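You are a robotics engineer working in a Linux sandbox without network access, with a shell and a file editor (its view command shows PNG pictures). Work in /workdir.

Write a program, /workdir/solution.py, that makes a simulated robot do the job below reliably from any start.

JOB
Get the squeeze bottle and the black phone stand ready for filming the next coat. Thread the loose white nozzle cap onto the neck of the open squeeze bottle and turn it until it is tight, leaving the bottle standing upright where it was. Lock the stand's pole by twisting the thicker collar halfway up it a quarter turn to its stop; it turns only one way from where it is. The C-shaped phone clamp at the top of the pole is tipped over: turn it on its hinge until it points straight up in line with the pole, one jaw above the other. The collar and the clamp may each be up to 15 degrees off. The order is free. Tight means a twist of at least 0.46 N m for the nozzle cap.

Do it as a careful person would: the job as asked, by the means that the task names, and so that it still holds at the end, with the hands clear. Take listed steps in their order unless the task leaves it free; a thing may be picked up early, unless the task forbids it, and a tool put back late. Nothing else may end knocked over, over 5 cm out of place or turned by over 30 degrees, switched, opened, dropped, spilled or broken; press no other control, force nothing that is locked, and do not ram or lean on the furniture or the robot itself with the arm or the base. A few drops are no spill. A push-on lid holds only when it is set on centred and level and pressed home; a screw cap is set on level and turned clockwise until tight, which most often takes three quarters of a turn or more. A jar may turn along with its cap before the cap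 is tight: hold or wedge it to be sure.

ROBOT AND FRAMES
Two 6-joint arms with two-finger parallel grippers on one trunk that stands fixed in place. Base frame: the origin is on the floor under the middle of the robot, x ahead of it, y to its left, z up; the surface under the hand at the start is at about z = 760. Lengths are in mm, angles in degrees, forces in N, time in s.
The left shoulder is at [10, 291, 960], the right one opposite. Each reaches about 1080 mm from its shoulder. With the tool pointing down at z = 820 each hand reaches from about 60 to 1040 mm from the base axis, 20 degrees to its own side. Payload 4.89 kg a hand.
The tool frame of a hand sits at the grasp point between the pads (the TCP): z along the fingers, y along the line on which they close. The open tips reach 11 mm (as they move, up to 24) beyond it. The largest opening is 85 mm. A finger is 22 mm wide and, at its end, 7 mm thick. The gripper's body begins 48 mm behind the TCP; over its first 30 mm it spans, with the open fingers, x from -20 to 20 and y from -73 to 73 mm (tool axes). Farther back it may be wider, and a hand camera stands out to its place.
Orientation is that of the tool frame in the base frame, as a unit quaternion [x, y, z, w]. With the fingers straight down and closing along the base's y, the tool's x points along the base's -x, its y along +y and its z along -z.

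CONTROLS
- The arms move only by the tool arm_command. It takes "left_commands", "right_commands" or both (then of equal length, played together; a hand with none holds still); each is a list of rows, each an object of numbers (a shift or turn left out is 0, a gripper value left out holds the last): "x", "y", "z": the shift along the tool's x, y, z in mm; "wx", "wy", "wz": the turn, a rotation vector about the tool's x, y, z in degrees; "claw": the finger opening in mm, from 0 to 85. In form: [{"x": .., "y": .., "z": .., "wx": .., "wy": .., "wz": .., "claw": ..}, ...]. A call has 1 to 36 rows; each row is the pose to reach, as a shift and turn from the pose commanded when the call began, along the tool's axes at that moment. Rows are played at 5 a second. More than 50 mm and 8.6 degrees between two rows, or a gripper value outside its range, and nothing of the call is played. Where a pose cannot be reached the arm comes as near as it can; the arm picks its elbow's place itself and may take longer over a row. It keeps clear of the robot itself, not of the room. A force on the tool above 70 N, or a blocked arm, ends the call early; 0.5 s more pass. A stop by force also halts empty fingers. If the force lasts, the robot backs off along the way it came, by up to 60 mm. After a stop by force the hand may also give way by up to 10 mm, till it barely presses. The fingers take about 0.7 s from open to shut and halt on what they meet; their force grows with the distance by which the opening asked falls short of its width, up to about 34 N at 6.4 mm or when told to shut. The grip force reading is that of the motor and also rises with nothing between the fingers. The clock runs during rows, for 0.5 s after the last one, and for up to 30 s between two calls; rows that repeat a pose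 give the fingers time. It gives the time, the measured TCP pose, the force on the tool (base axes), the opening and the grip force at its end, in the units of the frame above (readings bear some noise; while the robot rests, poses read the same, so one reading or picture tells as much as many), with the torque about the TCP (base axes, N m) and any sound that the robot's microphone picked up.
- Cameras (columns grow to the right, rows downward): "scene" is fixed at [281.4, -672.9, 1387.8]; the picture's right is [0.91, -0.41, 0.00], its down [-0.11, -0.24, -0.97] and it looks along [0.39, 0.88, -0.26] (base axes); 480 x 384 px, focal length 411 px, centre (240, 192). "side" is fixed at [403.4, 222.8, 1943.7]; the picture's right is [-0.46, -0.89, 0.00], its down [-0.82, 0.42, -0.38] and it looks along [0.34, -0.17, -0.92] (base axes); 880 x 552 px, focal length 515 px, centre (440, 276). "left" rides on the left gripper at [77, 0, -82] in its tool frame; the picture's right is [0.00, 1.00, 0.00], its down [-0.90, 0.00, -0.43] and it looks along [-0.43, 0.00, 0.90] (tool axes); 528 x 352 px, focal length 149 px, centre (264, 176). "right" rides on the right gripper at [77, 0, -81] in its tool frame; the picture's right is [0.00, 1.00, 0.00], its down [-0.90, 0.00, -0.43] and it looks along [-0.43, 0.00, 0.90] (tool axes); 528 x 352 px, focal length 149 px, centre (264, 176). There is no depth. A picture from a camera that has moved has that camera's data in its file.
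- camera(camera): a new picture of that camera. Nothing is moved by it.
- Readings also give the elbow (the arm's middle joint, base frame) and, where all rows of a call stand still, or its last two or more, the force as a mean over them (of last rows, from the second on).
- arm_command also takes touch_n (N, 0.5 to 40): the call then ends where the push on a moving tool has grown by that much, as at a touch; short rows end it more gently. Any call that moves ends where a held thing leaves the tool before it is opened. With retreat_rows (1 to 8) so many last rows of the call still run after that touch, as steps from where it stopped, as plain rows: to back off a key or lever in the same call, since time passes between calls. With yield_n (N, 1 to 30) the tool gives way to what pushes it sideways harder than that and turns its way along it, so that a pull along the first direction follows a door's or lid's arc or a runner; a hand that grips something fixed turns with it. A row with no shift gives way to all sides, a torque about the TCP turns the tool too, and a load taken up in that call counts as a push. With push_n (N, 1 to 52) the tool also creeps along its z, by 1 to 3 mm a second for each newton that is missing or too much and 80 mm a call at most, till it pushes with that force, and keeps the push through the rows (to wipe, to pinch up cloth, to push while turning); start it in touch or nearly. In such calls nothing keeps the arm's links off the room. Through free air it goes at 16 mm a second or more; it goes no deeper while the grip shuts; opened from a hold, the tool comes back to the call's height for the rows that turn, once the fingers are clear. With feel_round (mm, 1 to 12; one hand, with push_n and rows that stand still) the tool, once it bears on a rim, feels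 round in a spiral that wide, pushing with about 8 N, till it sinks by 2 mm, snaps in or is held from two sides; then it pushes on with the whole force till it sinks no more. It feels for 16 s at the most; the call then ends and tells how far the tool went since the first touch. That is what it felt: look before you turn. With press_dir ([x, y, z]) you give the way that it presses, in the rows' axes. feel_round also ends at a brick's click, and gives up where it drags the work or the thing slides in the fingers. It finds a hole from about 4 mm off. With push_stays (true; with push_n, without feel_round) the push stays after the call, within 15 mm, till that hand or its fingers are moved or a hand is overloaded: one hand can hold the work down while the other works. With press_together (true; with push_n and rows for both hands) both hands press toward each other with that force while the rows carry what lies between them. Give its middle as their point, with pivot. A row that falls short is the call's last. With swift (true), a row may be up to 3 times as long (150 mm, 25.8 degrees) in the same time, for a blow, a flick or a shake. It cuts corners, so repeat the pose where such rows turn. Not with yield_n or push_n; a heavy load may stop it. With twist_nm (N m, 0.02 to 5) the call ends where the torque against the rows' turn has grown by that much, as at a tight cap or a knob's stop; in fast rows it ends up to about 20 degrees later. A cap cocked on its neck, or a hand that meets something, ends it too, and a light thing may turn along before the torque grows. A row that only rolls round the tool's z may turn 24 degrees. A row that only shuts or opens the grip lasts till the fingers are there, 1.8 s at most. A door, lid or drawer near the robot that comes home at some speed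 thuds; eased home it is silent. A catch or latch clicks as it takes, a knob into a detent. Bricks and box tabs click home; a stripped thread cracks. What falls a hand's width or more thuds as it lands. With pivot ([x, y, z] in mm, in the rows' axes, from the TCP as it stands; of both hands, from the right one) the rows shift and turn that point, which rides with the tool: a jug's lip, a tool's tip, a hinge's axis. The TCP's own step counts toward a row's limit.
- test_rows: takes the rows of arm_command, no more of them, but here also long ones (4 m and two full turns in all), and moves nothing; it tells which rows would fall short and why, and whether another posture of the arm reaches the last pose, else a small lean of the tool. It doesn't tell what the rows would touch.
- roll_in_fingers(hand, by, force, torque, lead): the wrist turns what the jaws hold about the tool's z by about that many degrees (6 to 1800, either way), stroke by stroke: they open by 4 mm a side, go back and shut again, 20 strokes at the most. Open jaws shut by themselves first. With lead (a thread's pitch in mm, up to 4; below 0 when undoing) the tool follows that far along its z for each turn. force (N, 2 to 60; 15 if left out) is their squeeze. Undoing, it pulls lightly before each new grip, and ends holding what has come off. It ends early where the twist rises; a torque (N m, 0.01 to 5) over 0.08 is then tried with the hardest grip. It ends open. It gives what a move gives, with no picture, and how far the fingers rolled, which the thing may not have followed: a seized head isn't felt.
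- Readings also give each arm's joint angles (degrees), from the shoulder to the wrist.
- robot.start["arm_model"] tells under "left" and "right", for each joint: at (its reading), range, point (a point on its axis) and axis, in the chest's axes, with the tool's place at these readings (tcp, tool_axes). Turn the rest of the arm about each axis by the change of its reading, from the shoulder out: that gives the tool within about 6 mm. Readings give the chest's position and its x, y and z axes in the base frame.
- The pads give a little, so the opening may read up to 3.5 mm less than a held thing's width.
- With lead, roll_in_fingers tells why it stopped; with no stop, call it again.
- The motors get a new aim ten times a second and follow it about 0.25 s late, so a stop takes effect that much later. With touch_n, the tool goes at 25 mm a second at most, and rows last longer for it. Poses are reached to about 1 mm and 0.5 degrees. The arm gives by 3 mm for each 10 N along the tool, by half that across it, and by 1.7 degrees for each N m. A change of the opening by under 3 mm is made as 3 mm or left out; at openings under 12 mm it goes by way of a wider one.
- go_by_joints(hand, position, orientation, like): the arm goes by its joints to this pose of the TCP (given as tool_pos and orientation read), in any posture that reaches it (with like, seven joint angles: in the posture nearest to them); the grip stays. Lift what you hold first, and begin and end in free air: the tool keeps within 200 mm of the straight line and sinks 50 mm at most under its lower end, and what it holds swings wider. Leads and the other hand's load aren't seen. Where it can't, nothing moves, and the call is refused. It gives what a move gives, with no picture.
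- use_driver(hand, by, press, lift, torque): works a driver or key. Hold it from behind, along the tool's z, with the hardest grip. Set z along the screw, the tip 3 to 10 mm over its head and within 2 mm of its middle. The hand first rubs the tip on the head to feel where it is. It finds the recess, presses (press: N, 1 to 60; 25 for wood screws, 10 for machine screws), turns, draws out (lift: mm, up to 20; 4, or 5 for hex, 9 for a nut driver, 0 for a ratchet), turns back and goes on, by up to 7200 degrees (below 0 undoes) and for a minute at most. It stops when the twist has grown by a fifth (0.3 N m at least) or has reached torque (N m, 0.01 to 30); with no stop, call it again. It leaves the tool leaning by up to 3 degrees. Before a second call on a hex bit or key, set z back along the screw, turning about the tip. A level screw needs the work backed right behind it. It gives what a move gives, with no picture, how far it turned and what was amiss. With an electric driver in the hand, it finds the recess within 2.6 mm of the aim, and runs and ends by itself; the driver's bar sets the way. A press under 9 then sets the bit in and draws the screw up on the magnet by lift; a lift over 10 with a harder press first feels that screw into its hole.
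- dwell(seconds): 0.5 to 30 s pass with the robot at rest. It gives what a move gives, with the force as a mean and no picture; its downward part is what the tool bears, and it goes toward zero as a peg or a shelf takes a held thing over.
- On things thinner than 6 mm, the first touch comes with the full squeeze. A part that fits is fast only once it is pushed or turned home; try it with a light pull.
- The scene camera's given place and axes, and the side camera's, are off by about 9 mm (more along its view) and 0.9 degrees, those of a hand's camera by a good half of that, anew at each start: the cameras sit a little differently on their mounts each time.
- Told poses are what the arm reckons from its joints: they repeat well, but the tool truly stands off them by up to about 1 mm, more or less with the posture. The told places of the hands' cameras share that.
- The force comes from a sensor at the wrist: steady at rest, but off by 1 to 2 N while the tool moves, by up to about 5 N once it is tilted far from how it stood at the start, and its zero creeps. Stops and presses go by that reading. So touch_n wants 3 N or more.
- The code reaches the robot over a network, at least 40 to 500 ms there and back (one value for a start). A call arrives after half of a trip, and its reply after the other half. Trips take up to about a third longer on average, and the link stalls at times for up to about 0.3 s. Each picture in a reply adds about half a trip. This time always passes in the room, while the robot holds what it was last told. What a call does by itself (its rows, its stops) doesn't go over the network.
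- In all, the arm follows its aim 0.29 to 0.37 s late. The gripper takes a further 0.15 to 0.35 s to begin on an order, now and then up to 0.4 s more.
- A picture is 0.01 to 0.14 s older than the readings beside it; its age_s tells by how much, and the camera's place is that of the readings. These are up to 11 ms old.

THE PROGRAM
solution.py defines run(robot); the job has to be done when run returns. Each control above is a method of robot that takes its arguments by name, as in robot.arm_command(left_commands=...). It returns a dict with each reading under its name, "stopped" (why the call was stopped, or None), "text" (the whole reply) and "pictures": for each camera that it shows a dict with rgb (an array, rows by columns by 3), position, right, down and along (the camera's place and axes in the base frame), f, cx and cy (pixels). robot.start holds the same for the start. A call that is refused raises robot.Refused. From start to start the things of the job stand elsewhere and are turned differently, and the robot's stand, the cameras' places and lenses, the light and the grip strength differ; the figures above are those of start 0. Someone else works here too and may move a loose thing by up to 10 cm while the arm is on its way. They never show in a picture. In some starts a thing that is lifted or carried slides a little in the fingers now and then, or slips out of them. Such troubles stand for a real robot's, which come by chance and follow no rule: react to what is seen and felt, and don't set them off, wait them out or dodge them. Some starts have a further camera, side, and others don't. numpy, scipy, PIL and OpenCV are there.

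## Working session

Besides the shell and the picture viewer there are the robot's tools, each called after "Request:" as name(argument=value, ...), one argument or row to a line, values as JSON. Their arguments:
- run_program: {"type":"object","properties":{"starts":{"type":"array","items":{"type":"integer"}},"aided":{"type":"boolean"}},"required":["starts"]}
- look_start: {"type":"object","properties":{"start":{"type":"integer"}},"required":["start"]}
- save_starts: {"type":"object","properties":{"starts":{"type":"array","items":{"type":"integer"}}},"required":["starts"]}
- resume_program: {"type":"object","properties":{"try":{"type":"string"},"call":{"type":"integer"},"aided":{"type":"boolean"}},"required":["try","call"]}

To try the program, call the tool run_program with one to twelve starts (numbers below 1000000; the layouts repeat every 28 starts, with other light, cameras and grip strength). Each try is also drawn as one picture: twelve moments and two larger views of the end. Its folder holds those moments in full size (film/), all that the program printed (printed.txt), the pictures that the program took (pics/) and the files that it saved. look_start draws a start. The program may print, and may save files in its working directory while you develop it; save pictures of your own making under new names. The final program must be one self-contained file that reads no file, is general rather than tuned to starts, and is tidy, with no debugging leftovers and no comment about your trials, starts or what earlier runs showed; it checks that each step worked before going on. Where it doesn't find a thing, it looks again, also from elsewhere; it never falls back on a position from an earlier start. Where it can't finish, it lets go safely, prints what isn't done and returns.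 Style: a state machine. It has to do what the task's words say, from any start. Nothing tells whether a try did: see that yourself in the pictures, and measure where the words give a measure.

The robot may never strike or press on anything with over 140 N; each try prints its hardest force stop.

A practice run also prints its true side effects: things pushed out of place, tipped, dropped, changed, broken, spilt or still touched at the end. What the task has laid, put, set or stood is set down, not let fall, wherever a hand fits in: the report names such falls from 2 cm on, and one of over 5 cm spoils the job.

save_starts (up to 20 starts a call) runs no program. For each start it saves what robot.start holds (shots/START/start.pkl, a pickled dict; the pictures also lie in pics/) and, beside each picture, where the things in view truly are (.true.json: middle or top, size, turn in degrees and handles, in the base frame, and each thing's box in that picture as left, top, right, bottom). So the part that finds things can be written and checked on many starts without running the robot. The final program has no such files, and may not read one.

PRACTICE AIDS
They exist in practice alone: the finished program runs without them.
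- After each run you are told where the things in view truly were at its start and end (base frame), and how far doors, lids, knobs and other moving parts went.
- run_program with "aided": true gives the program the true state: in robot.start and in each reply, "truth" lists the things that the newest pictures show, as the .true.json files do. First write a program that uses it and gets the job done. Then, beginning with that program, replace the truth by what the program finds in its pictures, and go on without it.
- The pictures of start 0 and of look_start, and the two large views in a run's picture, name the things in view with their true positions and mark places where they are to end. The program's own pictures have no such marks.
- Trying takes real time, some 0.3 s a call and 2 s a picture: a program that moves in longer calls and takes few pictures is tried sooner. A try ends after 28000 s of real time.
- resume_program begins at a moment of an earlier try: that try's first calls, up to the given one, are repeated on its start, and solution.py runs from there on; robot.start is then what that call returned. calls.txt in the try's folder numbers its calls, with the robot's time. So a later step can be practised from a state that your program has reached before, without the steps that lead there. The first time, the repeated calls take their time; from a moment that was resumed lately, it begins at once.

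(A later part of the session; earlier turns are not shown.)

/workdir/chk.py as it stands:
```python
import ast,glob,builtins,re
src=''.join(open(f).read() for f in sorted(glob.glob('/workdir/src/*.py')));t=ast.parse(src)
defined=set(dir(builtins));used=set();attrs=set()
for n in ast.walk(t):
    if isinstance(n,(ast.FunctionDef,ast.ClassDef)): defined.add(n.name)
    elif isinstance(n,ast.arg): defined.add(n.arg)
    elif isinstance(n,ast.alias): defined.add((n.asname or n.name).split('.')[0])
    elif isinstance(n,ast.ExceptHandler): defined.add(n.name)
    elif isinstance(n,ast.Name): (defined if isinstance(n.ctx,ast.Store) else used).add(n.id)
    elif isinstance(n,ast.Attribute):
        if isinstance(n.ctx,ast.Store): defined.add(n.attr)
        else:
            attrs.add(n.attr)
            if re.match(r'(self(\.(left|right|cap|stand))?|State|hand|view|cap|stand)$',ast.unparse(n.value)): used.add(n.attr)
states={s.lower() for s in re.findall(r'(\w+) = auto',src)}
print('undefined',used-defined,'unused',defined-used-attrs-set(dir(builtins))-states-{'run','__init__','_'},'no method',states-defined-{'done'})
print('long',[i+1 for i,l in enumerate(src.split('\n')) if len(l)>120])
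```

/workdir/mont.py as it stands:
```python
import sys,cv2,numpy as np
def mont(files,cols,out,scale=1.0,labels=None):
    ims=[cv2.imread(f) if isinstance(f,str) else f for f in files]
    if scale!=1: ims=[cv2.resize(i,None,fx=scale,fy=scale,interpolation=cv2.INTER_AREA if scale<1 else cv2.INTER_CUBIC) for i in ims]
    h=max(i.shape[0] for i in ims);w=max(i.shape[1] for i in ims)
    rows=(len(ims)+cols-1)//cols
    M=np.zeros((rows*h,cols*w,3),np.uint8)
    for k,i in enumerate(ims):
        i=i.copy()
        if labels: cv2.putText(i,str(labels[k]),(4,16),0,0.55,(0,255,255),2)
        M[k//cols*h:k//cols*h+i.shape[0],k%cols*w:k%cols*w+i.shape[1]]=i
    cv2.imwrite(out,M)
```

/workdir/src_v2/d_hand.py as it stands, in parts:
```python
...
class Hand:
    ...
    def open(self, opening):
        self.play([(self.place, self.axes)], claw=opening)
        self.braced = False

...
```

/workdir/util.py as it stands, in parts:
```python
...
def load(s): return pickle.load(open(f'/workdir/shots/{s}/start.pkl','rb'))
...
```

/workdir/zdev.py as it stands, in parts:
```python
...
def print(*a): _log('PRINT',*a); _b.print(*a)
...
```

```bash
cd /workdir && python - <<E
import json,glob
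from mont import mont
out=[];fs=[]
for f in sorted(glob.glob('runs/024_start1134/pics/*.json')):
    d=json.load(open(f)); n=f.split('/')[-1][:-5]
    if n.startswith('000'): continue
    out.append(n[:5]+str([round(v) for v in d['position']]).replace(' ',''))
    if 'left' in n and abs(d['position'][2]-1047)<4: fs.append(f[:-4]+'png')
print(' '.join(out))
mont(fs,3,'v/m1134.png',0.85,[f.split('/')[-1] for f in fs])
E
ls runs/024_start1134/film; for s in $(seq 1128 1139); do echo -n "$s:$(grep -c camera runs/024_start$s/calls.txt) "; done
```

```text
002_l[345,298,1103] 005_r[352,-256,1104] 010_r[486,-120,1111] 013_r[363,92,1071] 021_l[334,289,1082] 024_l[554,239,1081] 026_l[554,1,1082] 029_l[334,-162,1081] 031_l[364,69,1082] 036_l[450,33,1046] 040_l[451,-28,927] 052_l[333,290,1081] 054_l[553,239,1082] 057_l[552,1,1083] 059_l[334,-160,1082] 062_l[363,69,1083] 067_l[411,-47,1046] 073_l[320,-62,896] 087_l[335,290,1082] 089_l[554,240,1082] 091_l[554,-1,1080] 094_l[333,-160,1082] 096_l[363,70,1082] 101_l[391,-88,1047] 106_l[301,-37,896] 123_l[451,37,1046] 128_l[384,68,926] 140_l[333,289,1081] 142_l[554,240,1082] 145_l[553,0,1080] 147_l[334,-161,1082] 149_l[364,70,1082] 154_l[370,-122,1045] 159_l[468,-112,896] 175_l[451,37,1046] 179_l[392,-11,925] 190_l[333,289,1080] 193_l[554,240,1081] 195_l[554,0,1081] 197_l[334,-162,1081] 199_l[364,70,1081] 203_l[570,103,1046] 208_l[643,-3,896] 223_l[451,37,1046] 228_l[400,-10,926] 236_r[382,191,1039] 237_l[584,229,1071] 239_r[380,190,928] 240_l[584,229,1071] 242_r[437,223,928] 243_l[584,229,1071] 246_r[510,264,928] 271_r[401,202,928] 272_l[579,381,1101] 281_r[490,-170,1208] 285_r[656,-129,1200] 286_l[653,271,1218] 288_r[660,14,1119] 290_r[732,29,1099] 331_r[650,-131,1199] 332_l[648,269,1219]
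00_0s.png
01_26s.png
02_51s.png
03_93s.png
04_119s.png
05_154s.png
06_194s.png
07_245s.png
08_313s.png
09_436s.png
10_538s.png
11_629s.png
1128:27 1129:27 1130:27 1131:27 1132:27 1133:27 1134:61 1135:27 1136:27 1137:27 1138:27 1139:27 
```

View /workdir/v/m1134.png

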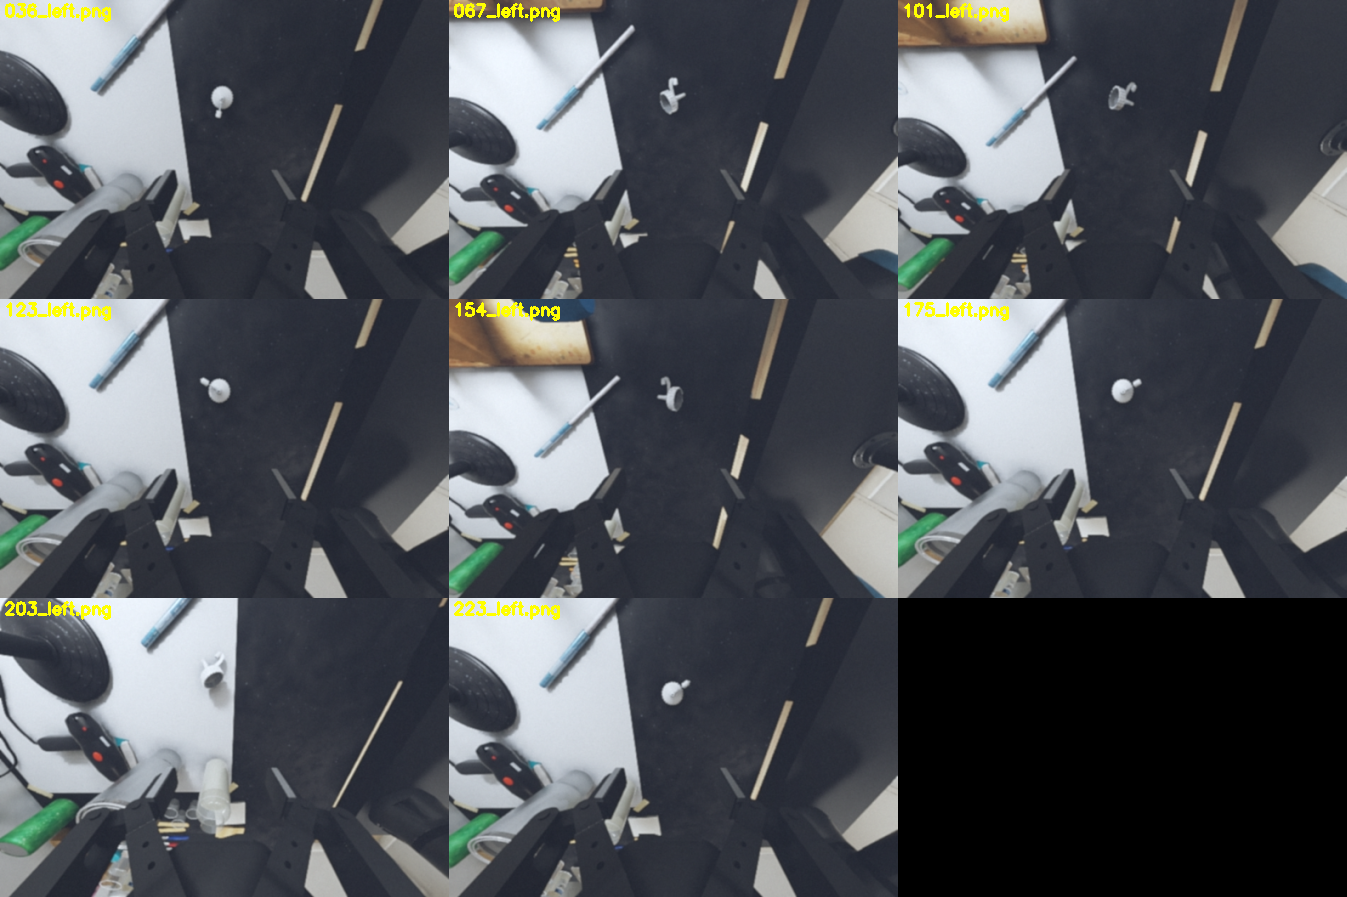

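```bash
cd /workdir && python - <<E
import glob,cv2
from mont import mont
ds=sorted(glob.glob('runs/022_*')+glob.glob('runs/024_*'))
ims=[cv2.imread(sorted(glob.glob(d+'/film/*.png'))[-1]) for d in ds]
print(ims[0].shape)
mont([i[90:384,60:340] for i in ims],5,'v/ends.png',1.0,[d[-4:] for d in ds])
E
cmp solution.py runs/024_start1139/solution.py && cmp solution.py runs/022_start1120/solution.py && echo "final file = tested file"; grep -n -i -E "open\(['\"]|truth|pickle|_log|start [0-9]|trial" solution.py; python chk.py
```

```text
(400, 640, 3)
final file = tested file
undefined set() unused set() no method set()
long []
```

View /workdir/v/ends.png

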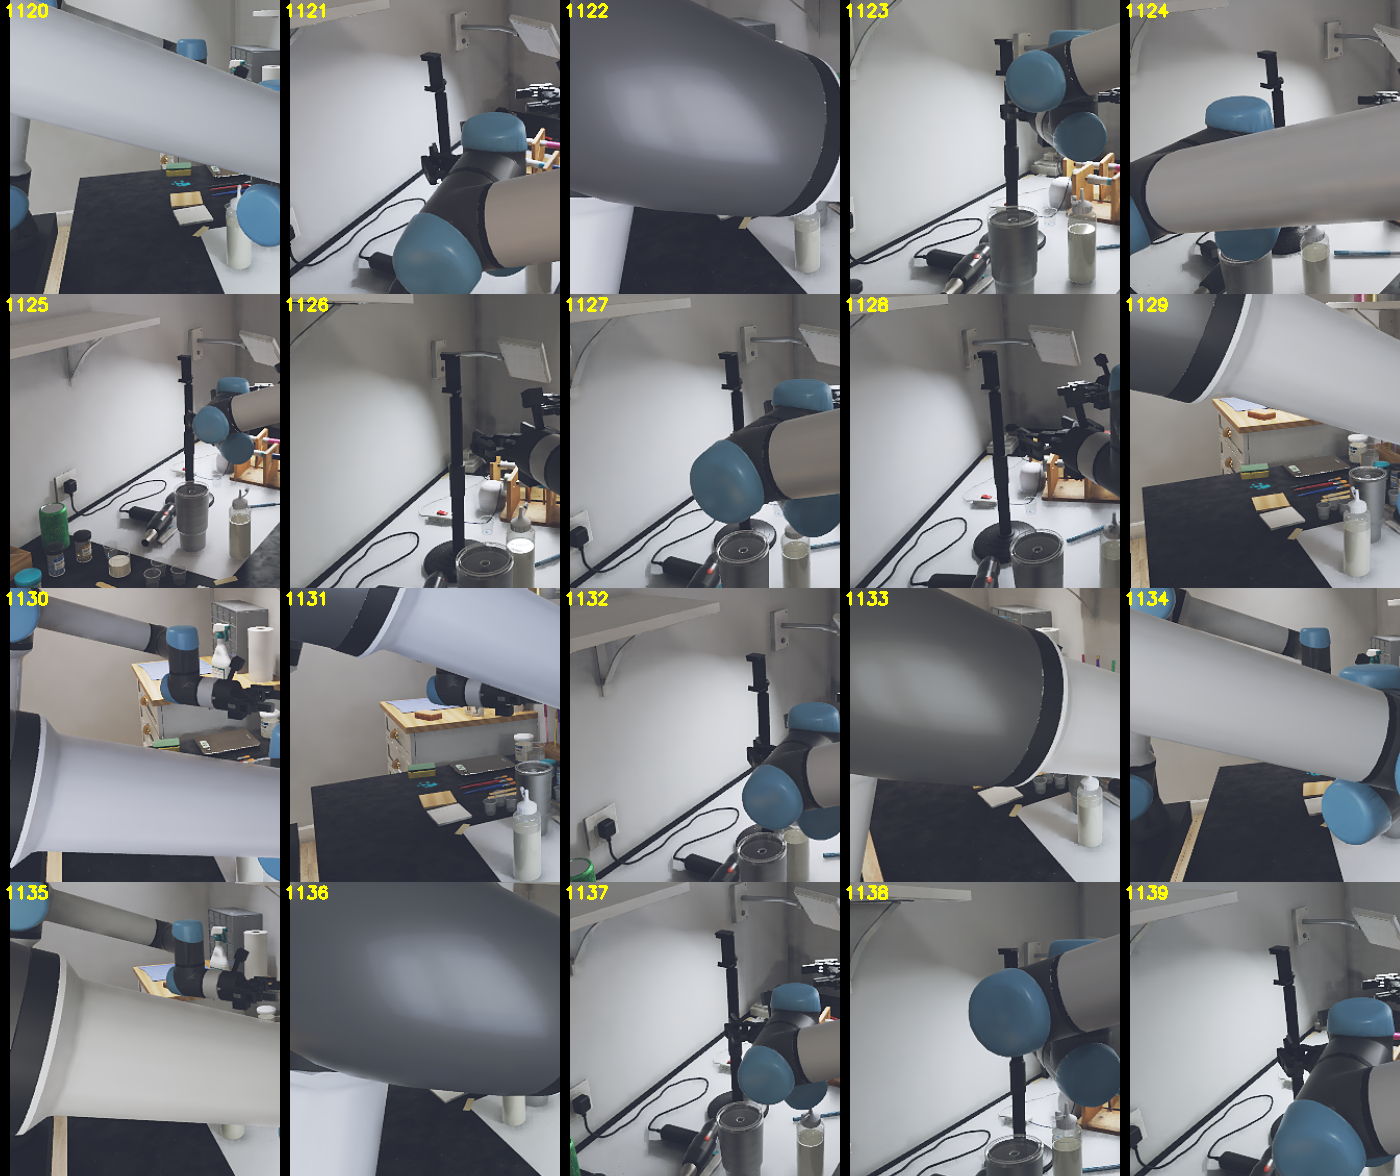

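```bash
cd /workdir && python - <<E
import glob,cv2
from mont import mont
ds=sorted(glob.glob('runs/022_*')+glob.glob('runs/024_*'))
ims=[cv2.imread(sorted(glob.glob(d+'/pics/*_right.png'))[-1]) for d in ds]
mont([i[40:330,50:330] for i in ims],5,'v/ends2.png',1.0,[d[-4:] for d in ds])
E
```

```text
(no output)
```

View /workdir/v/ends2.png

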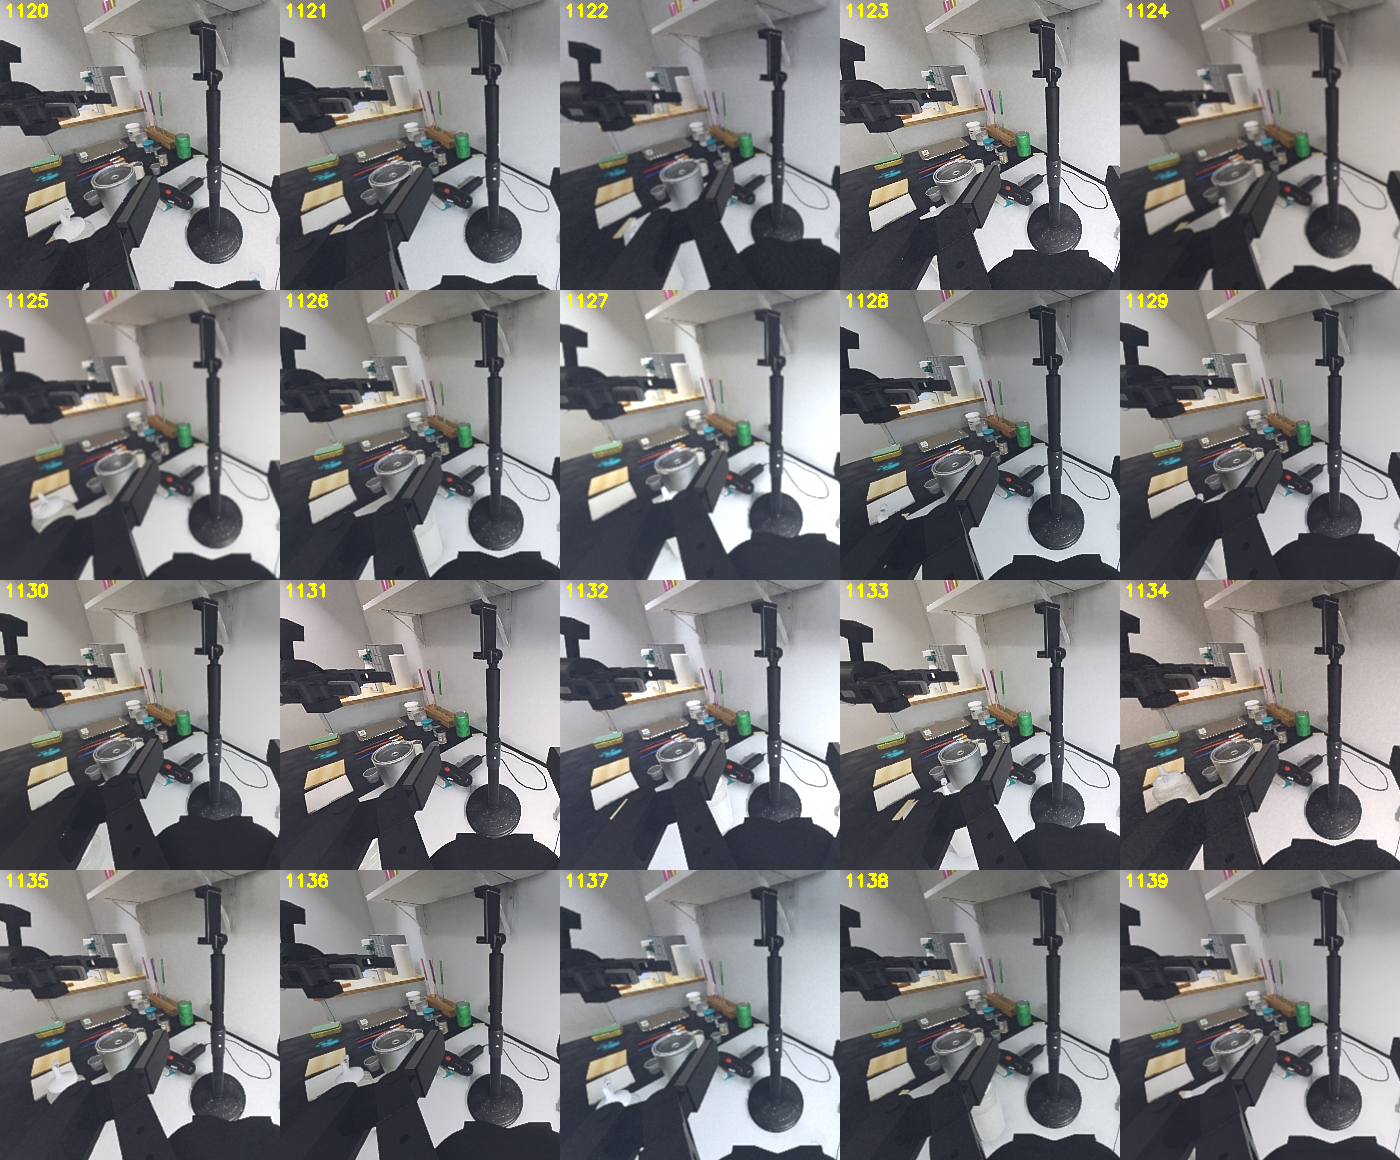

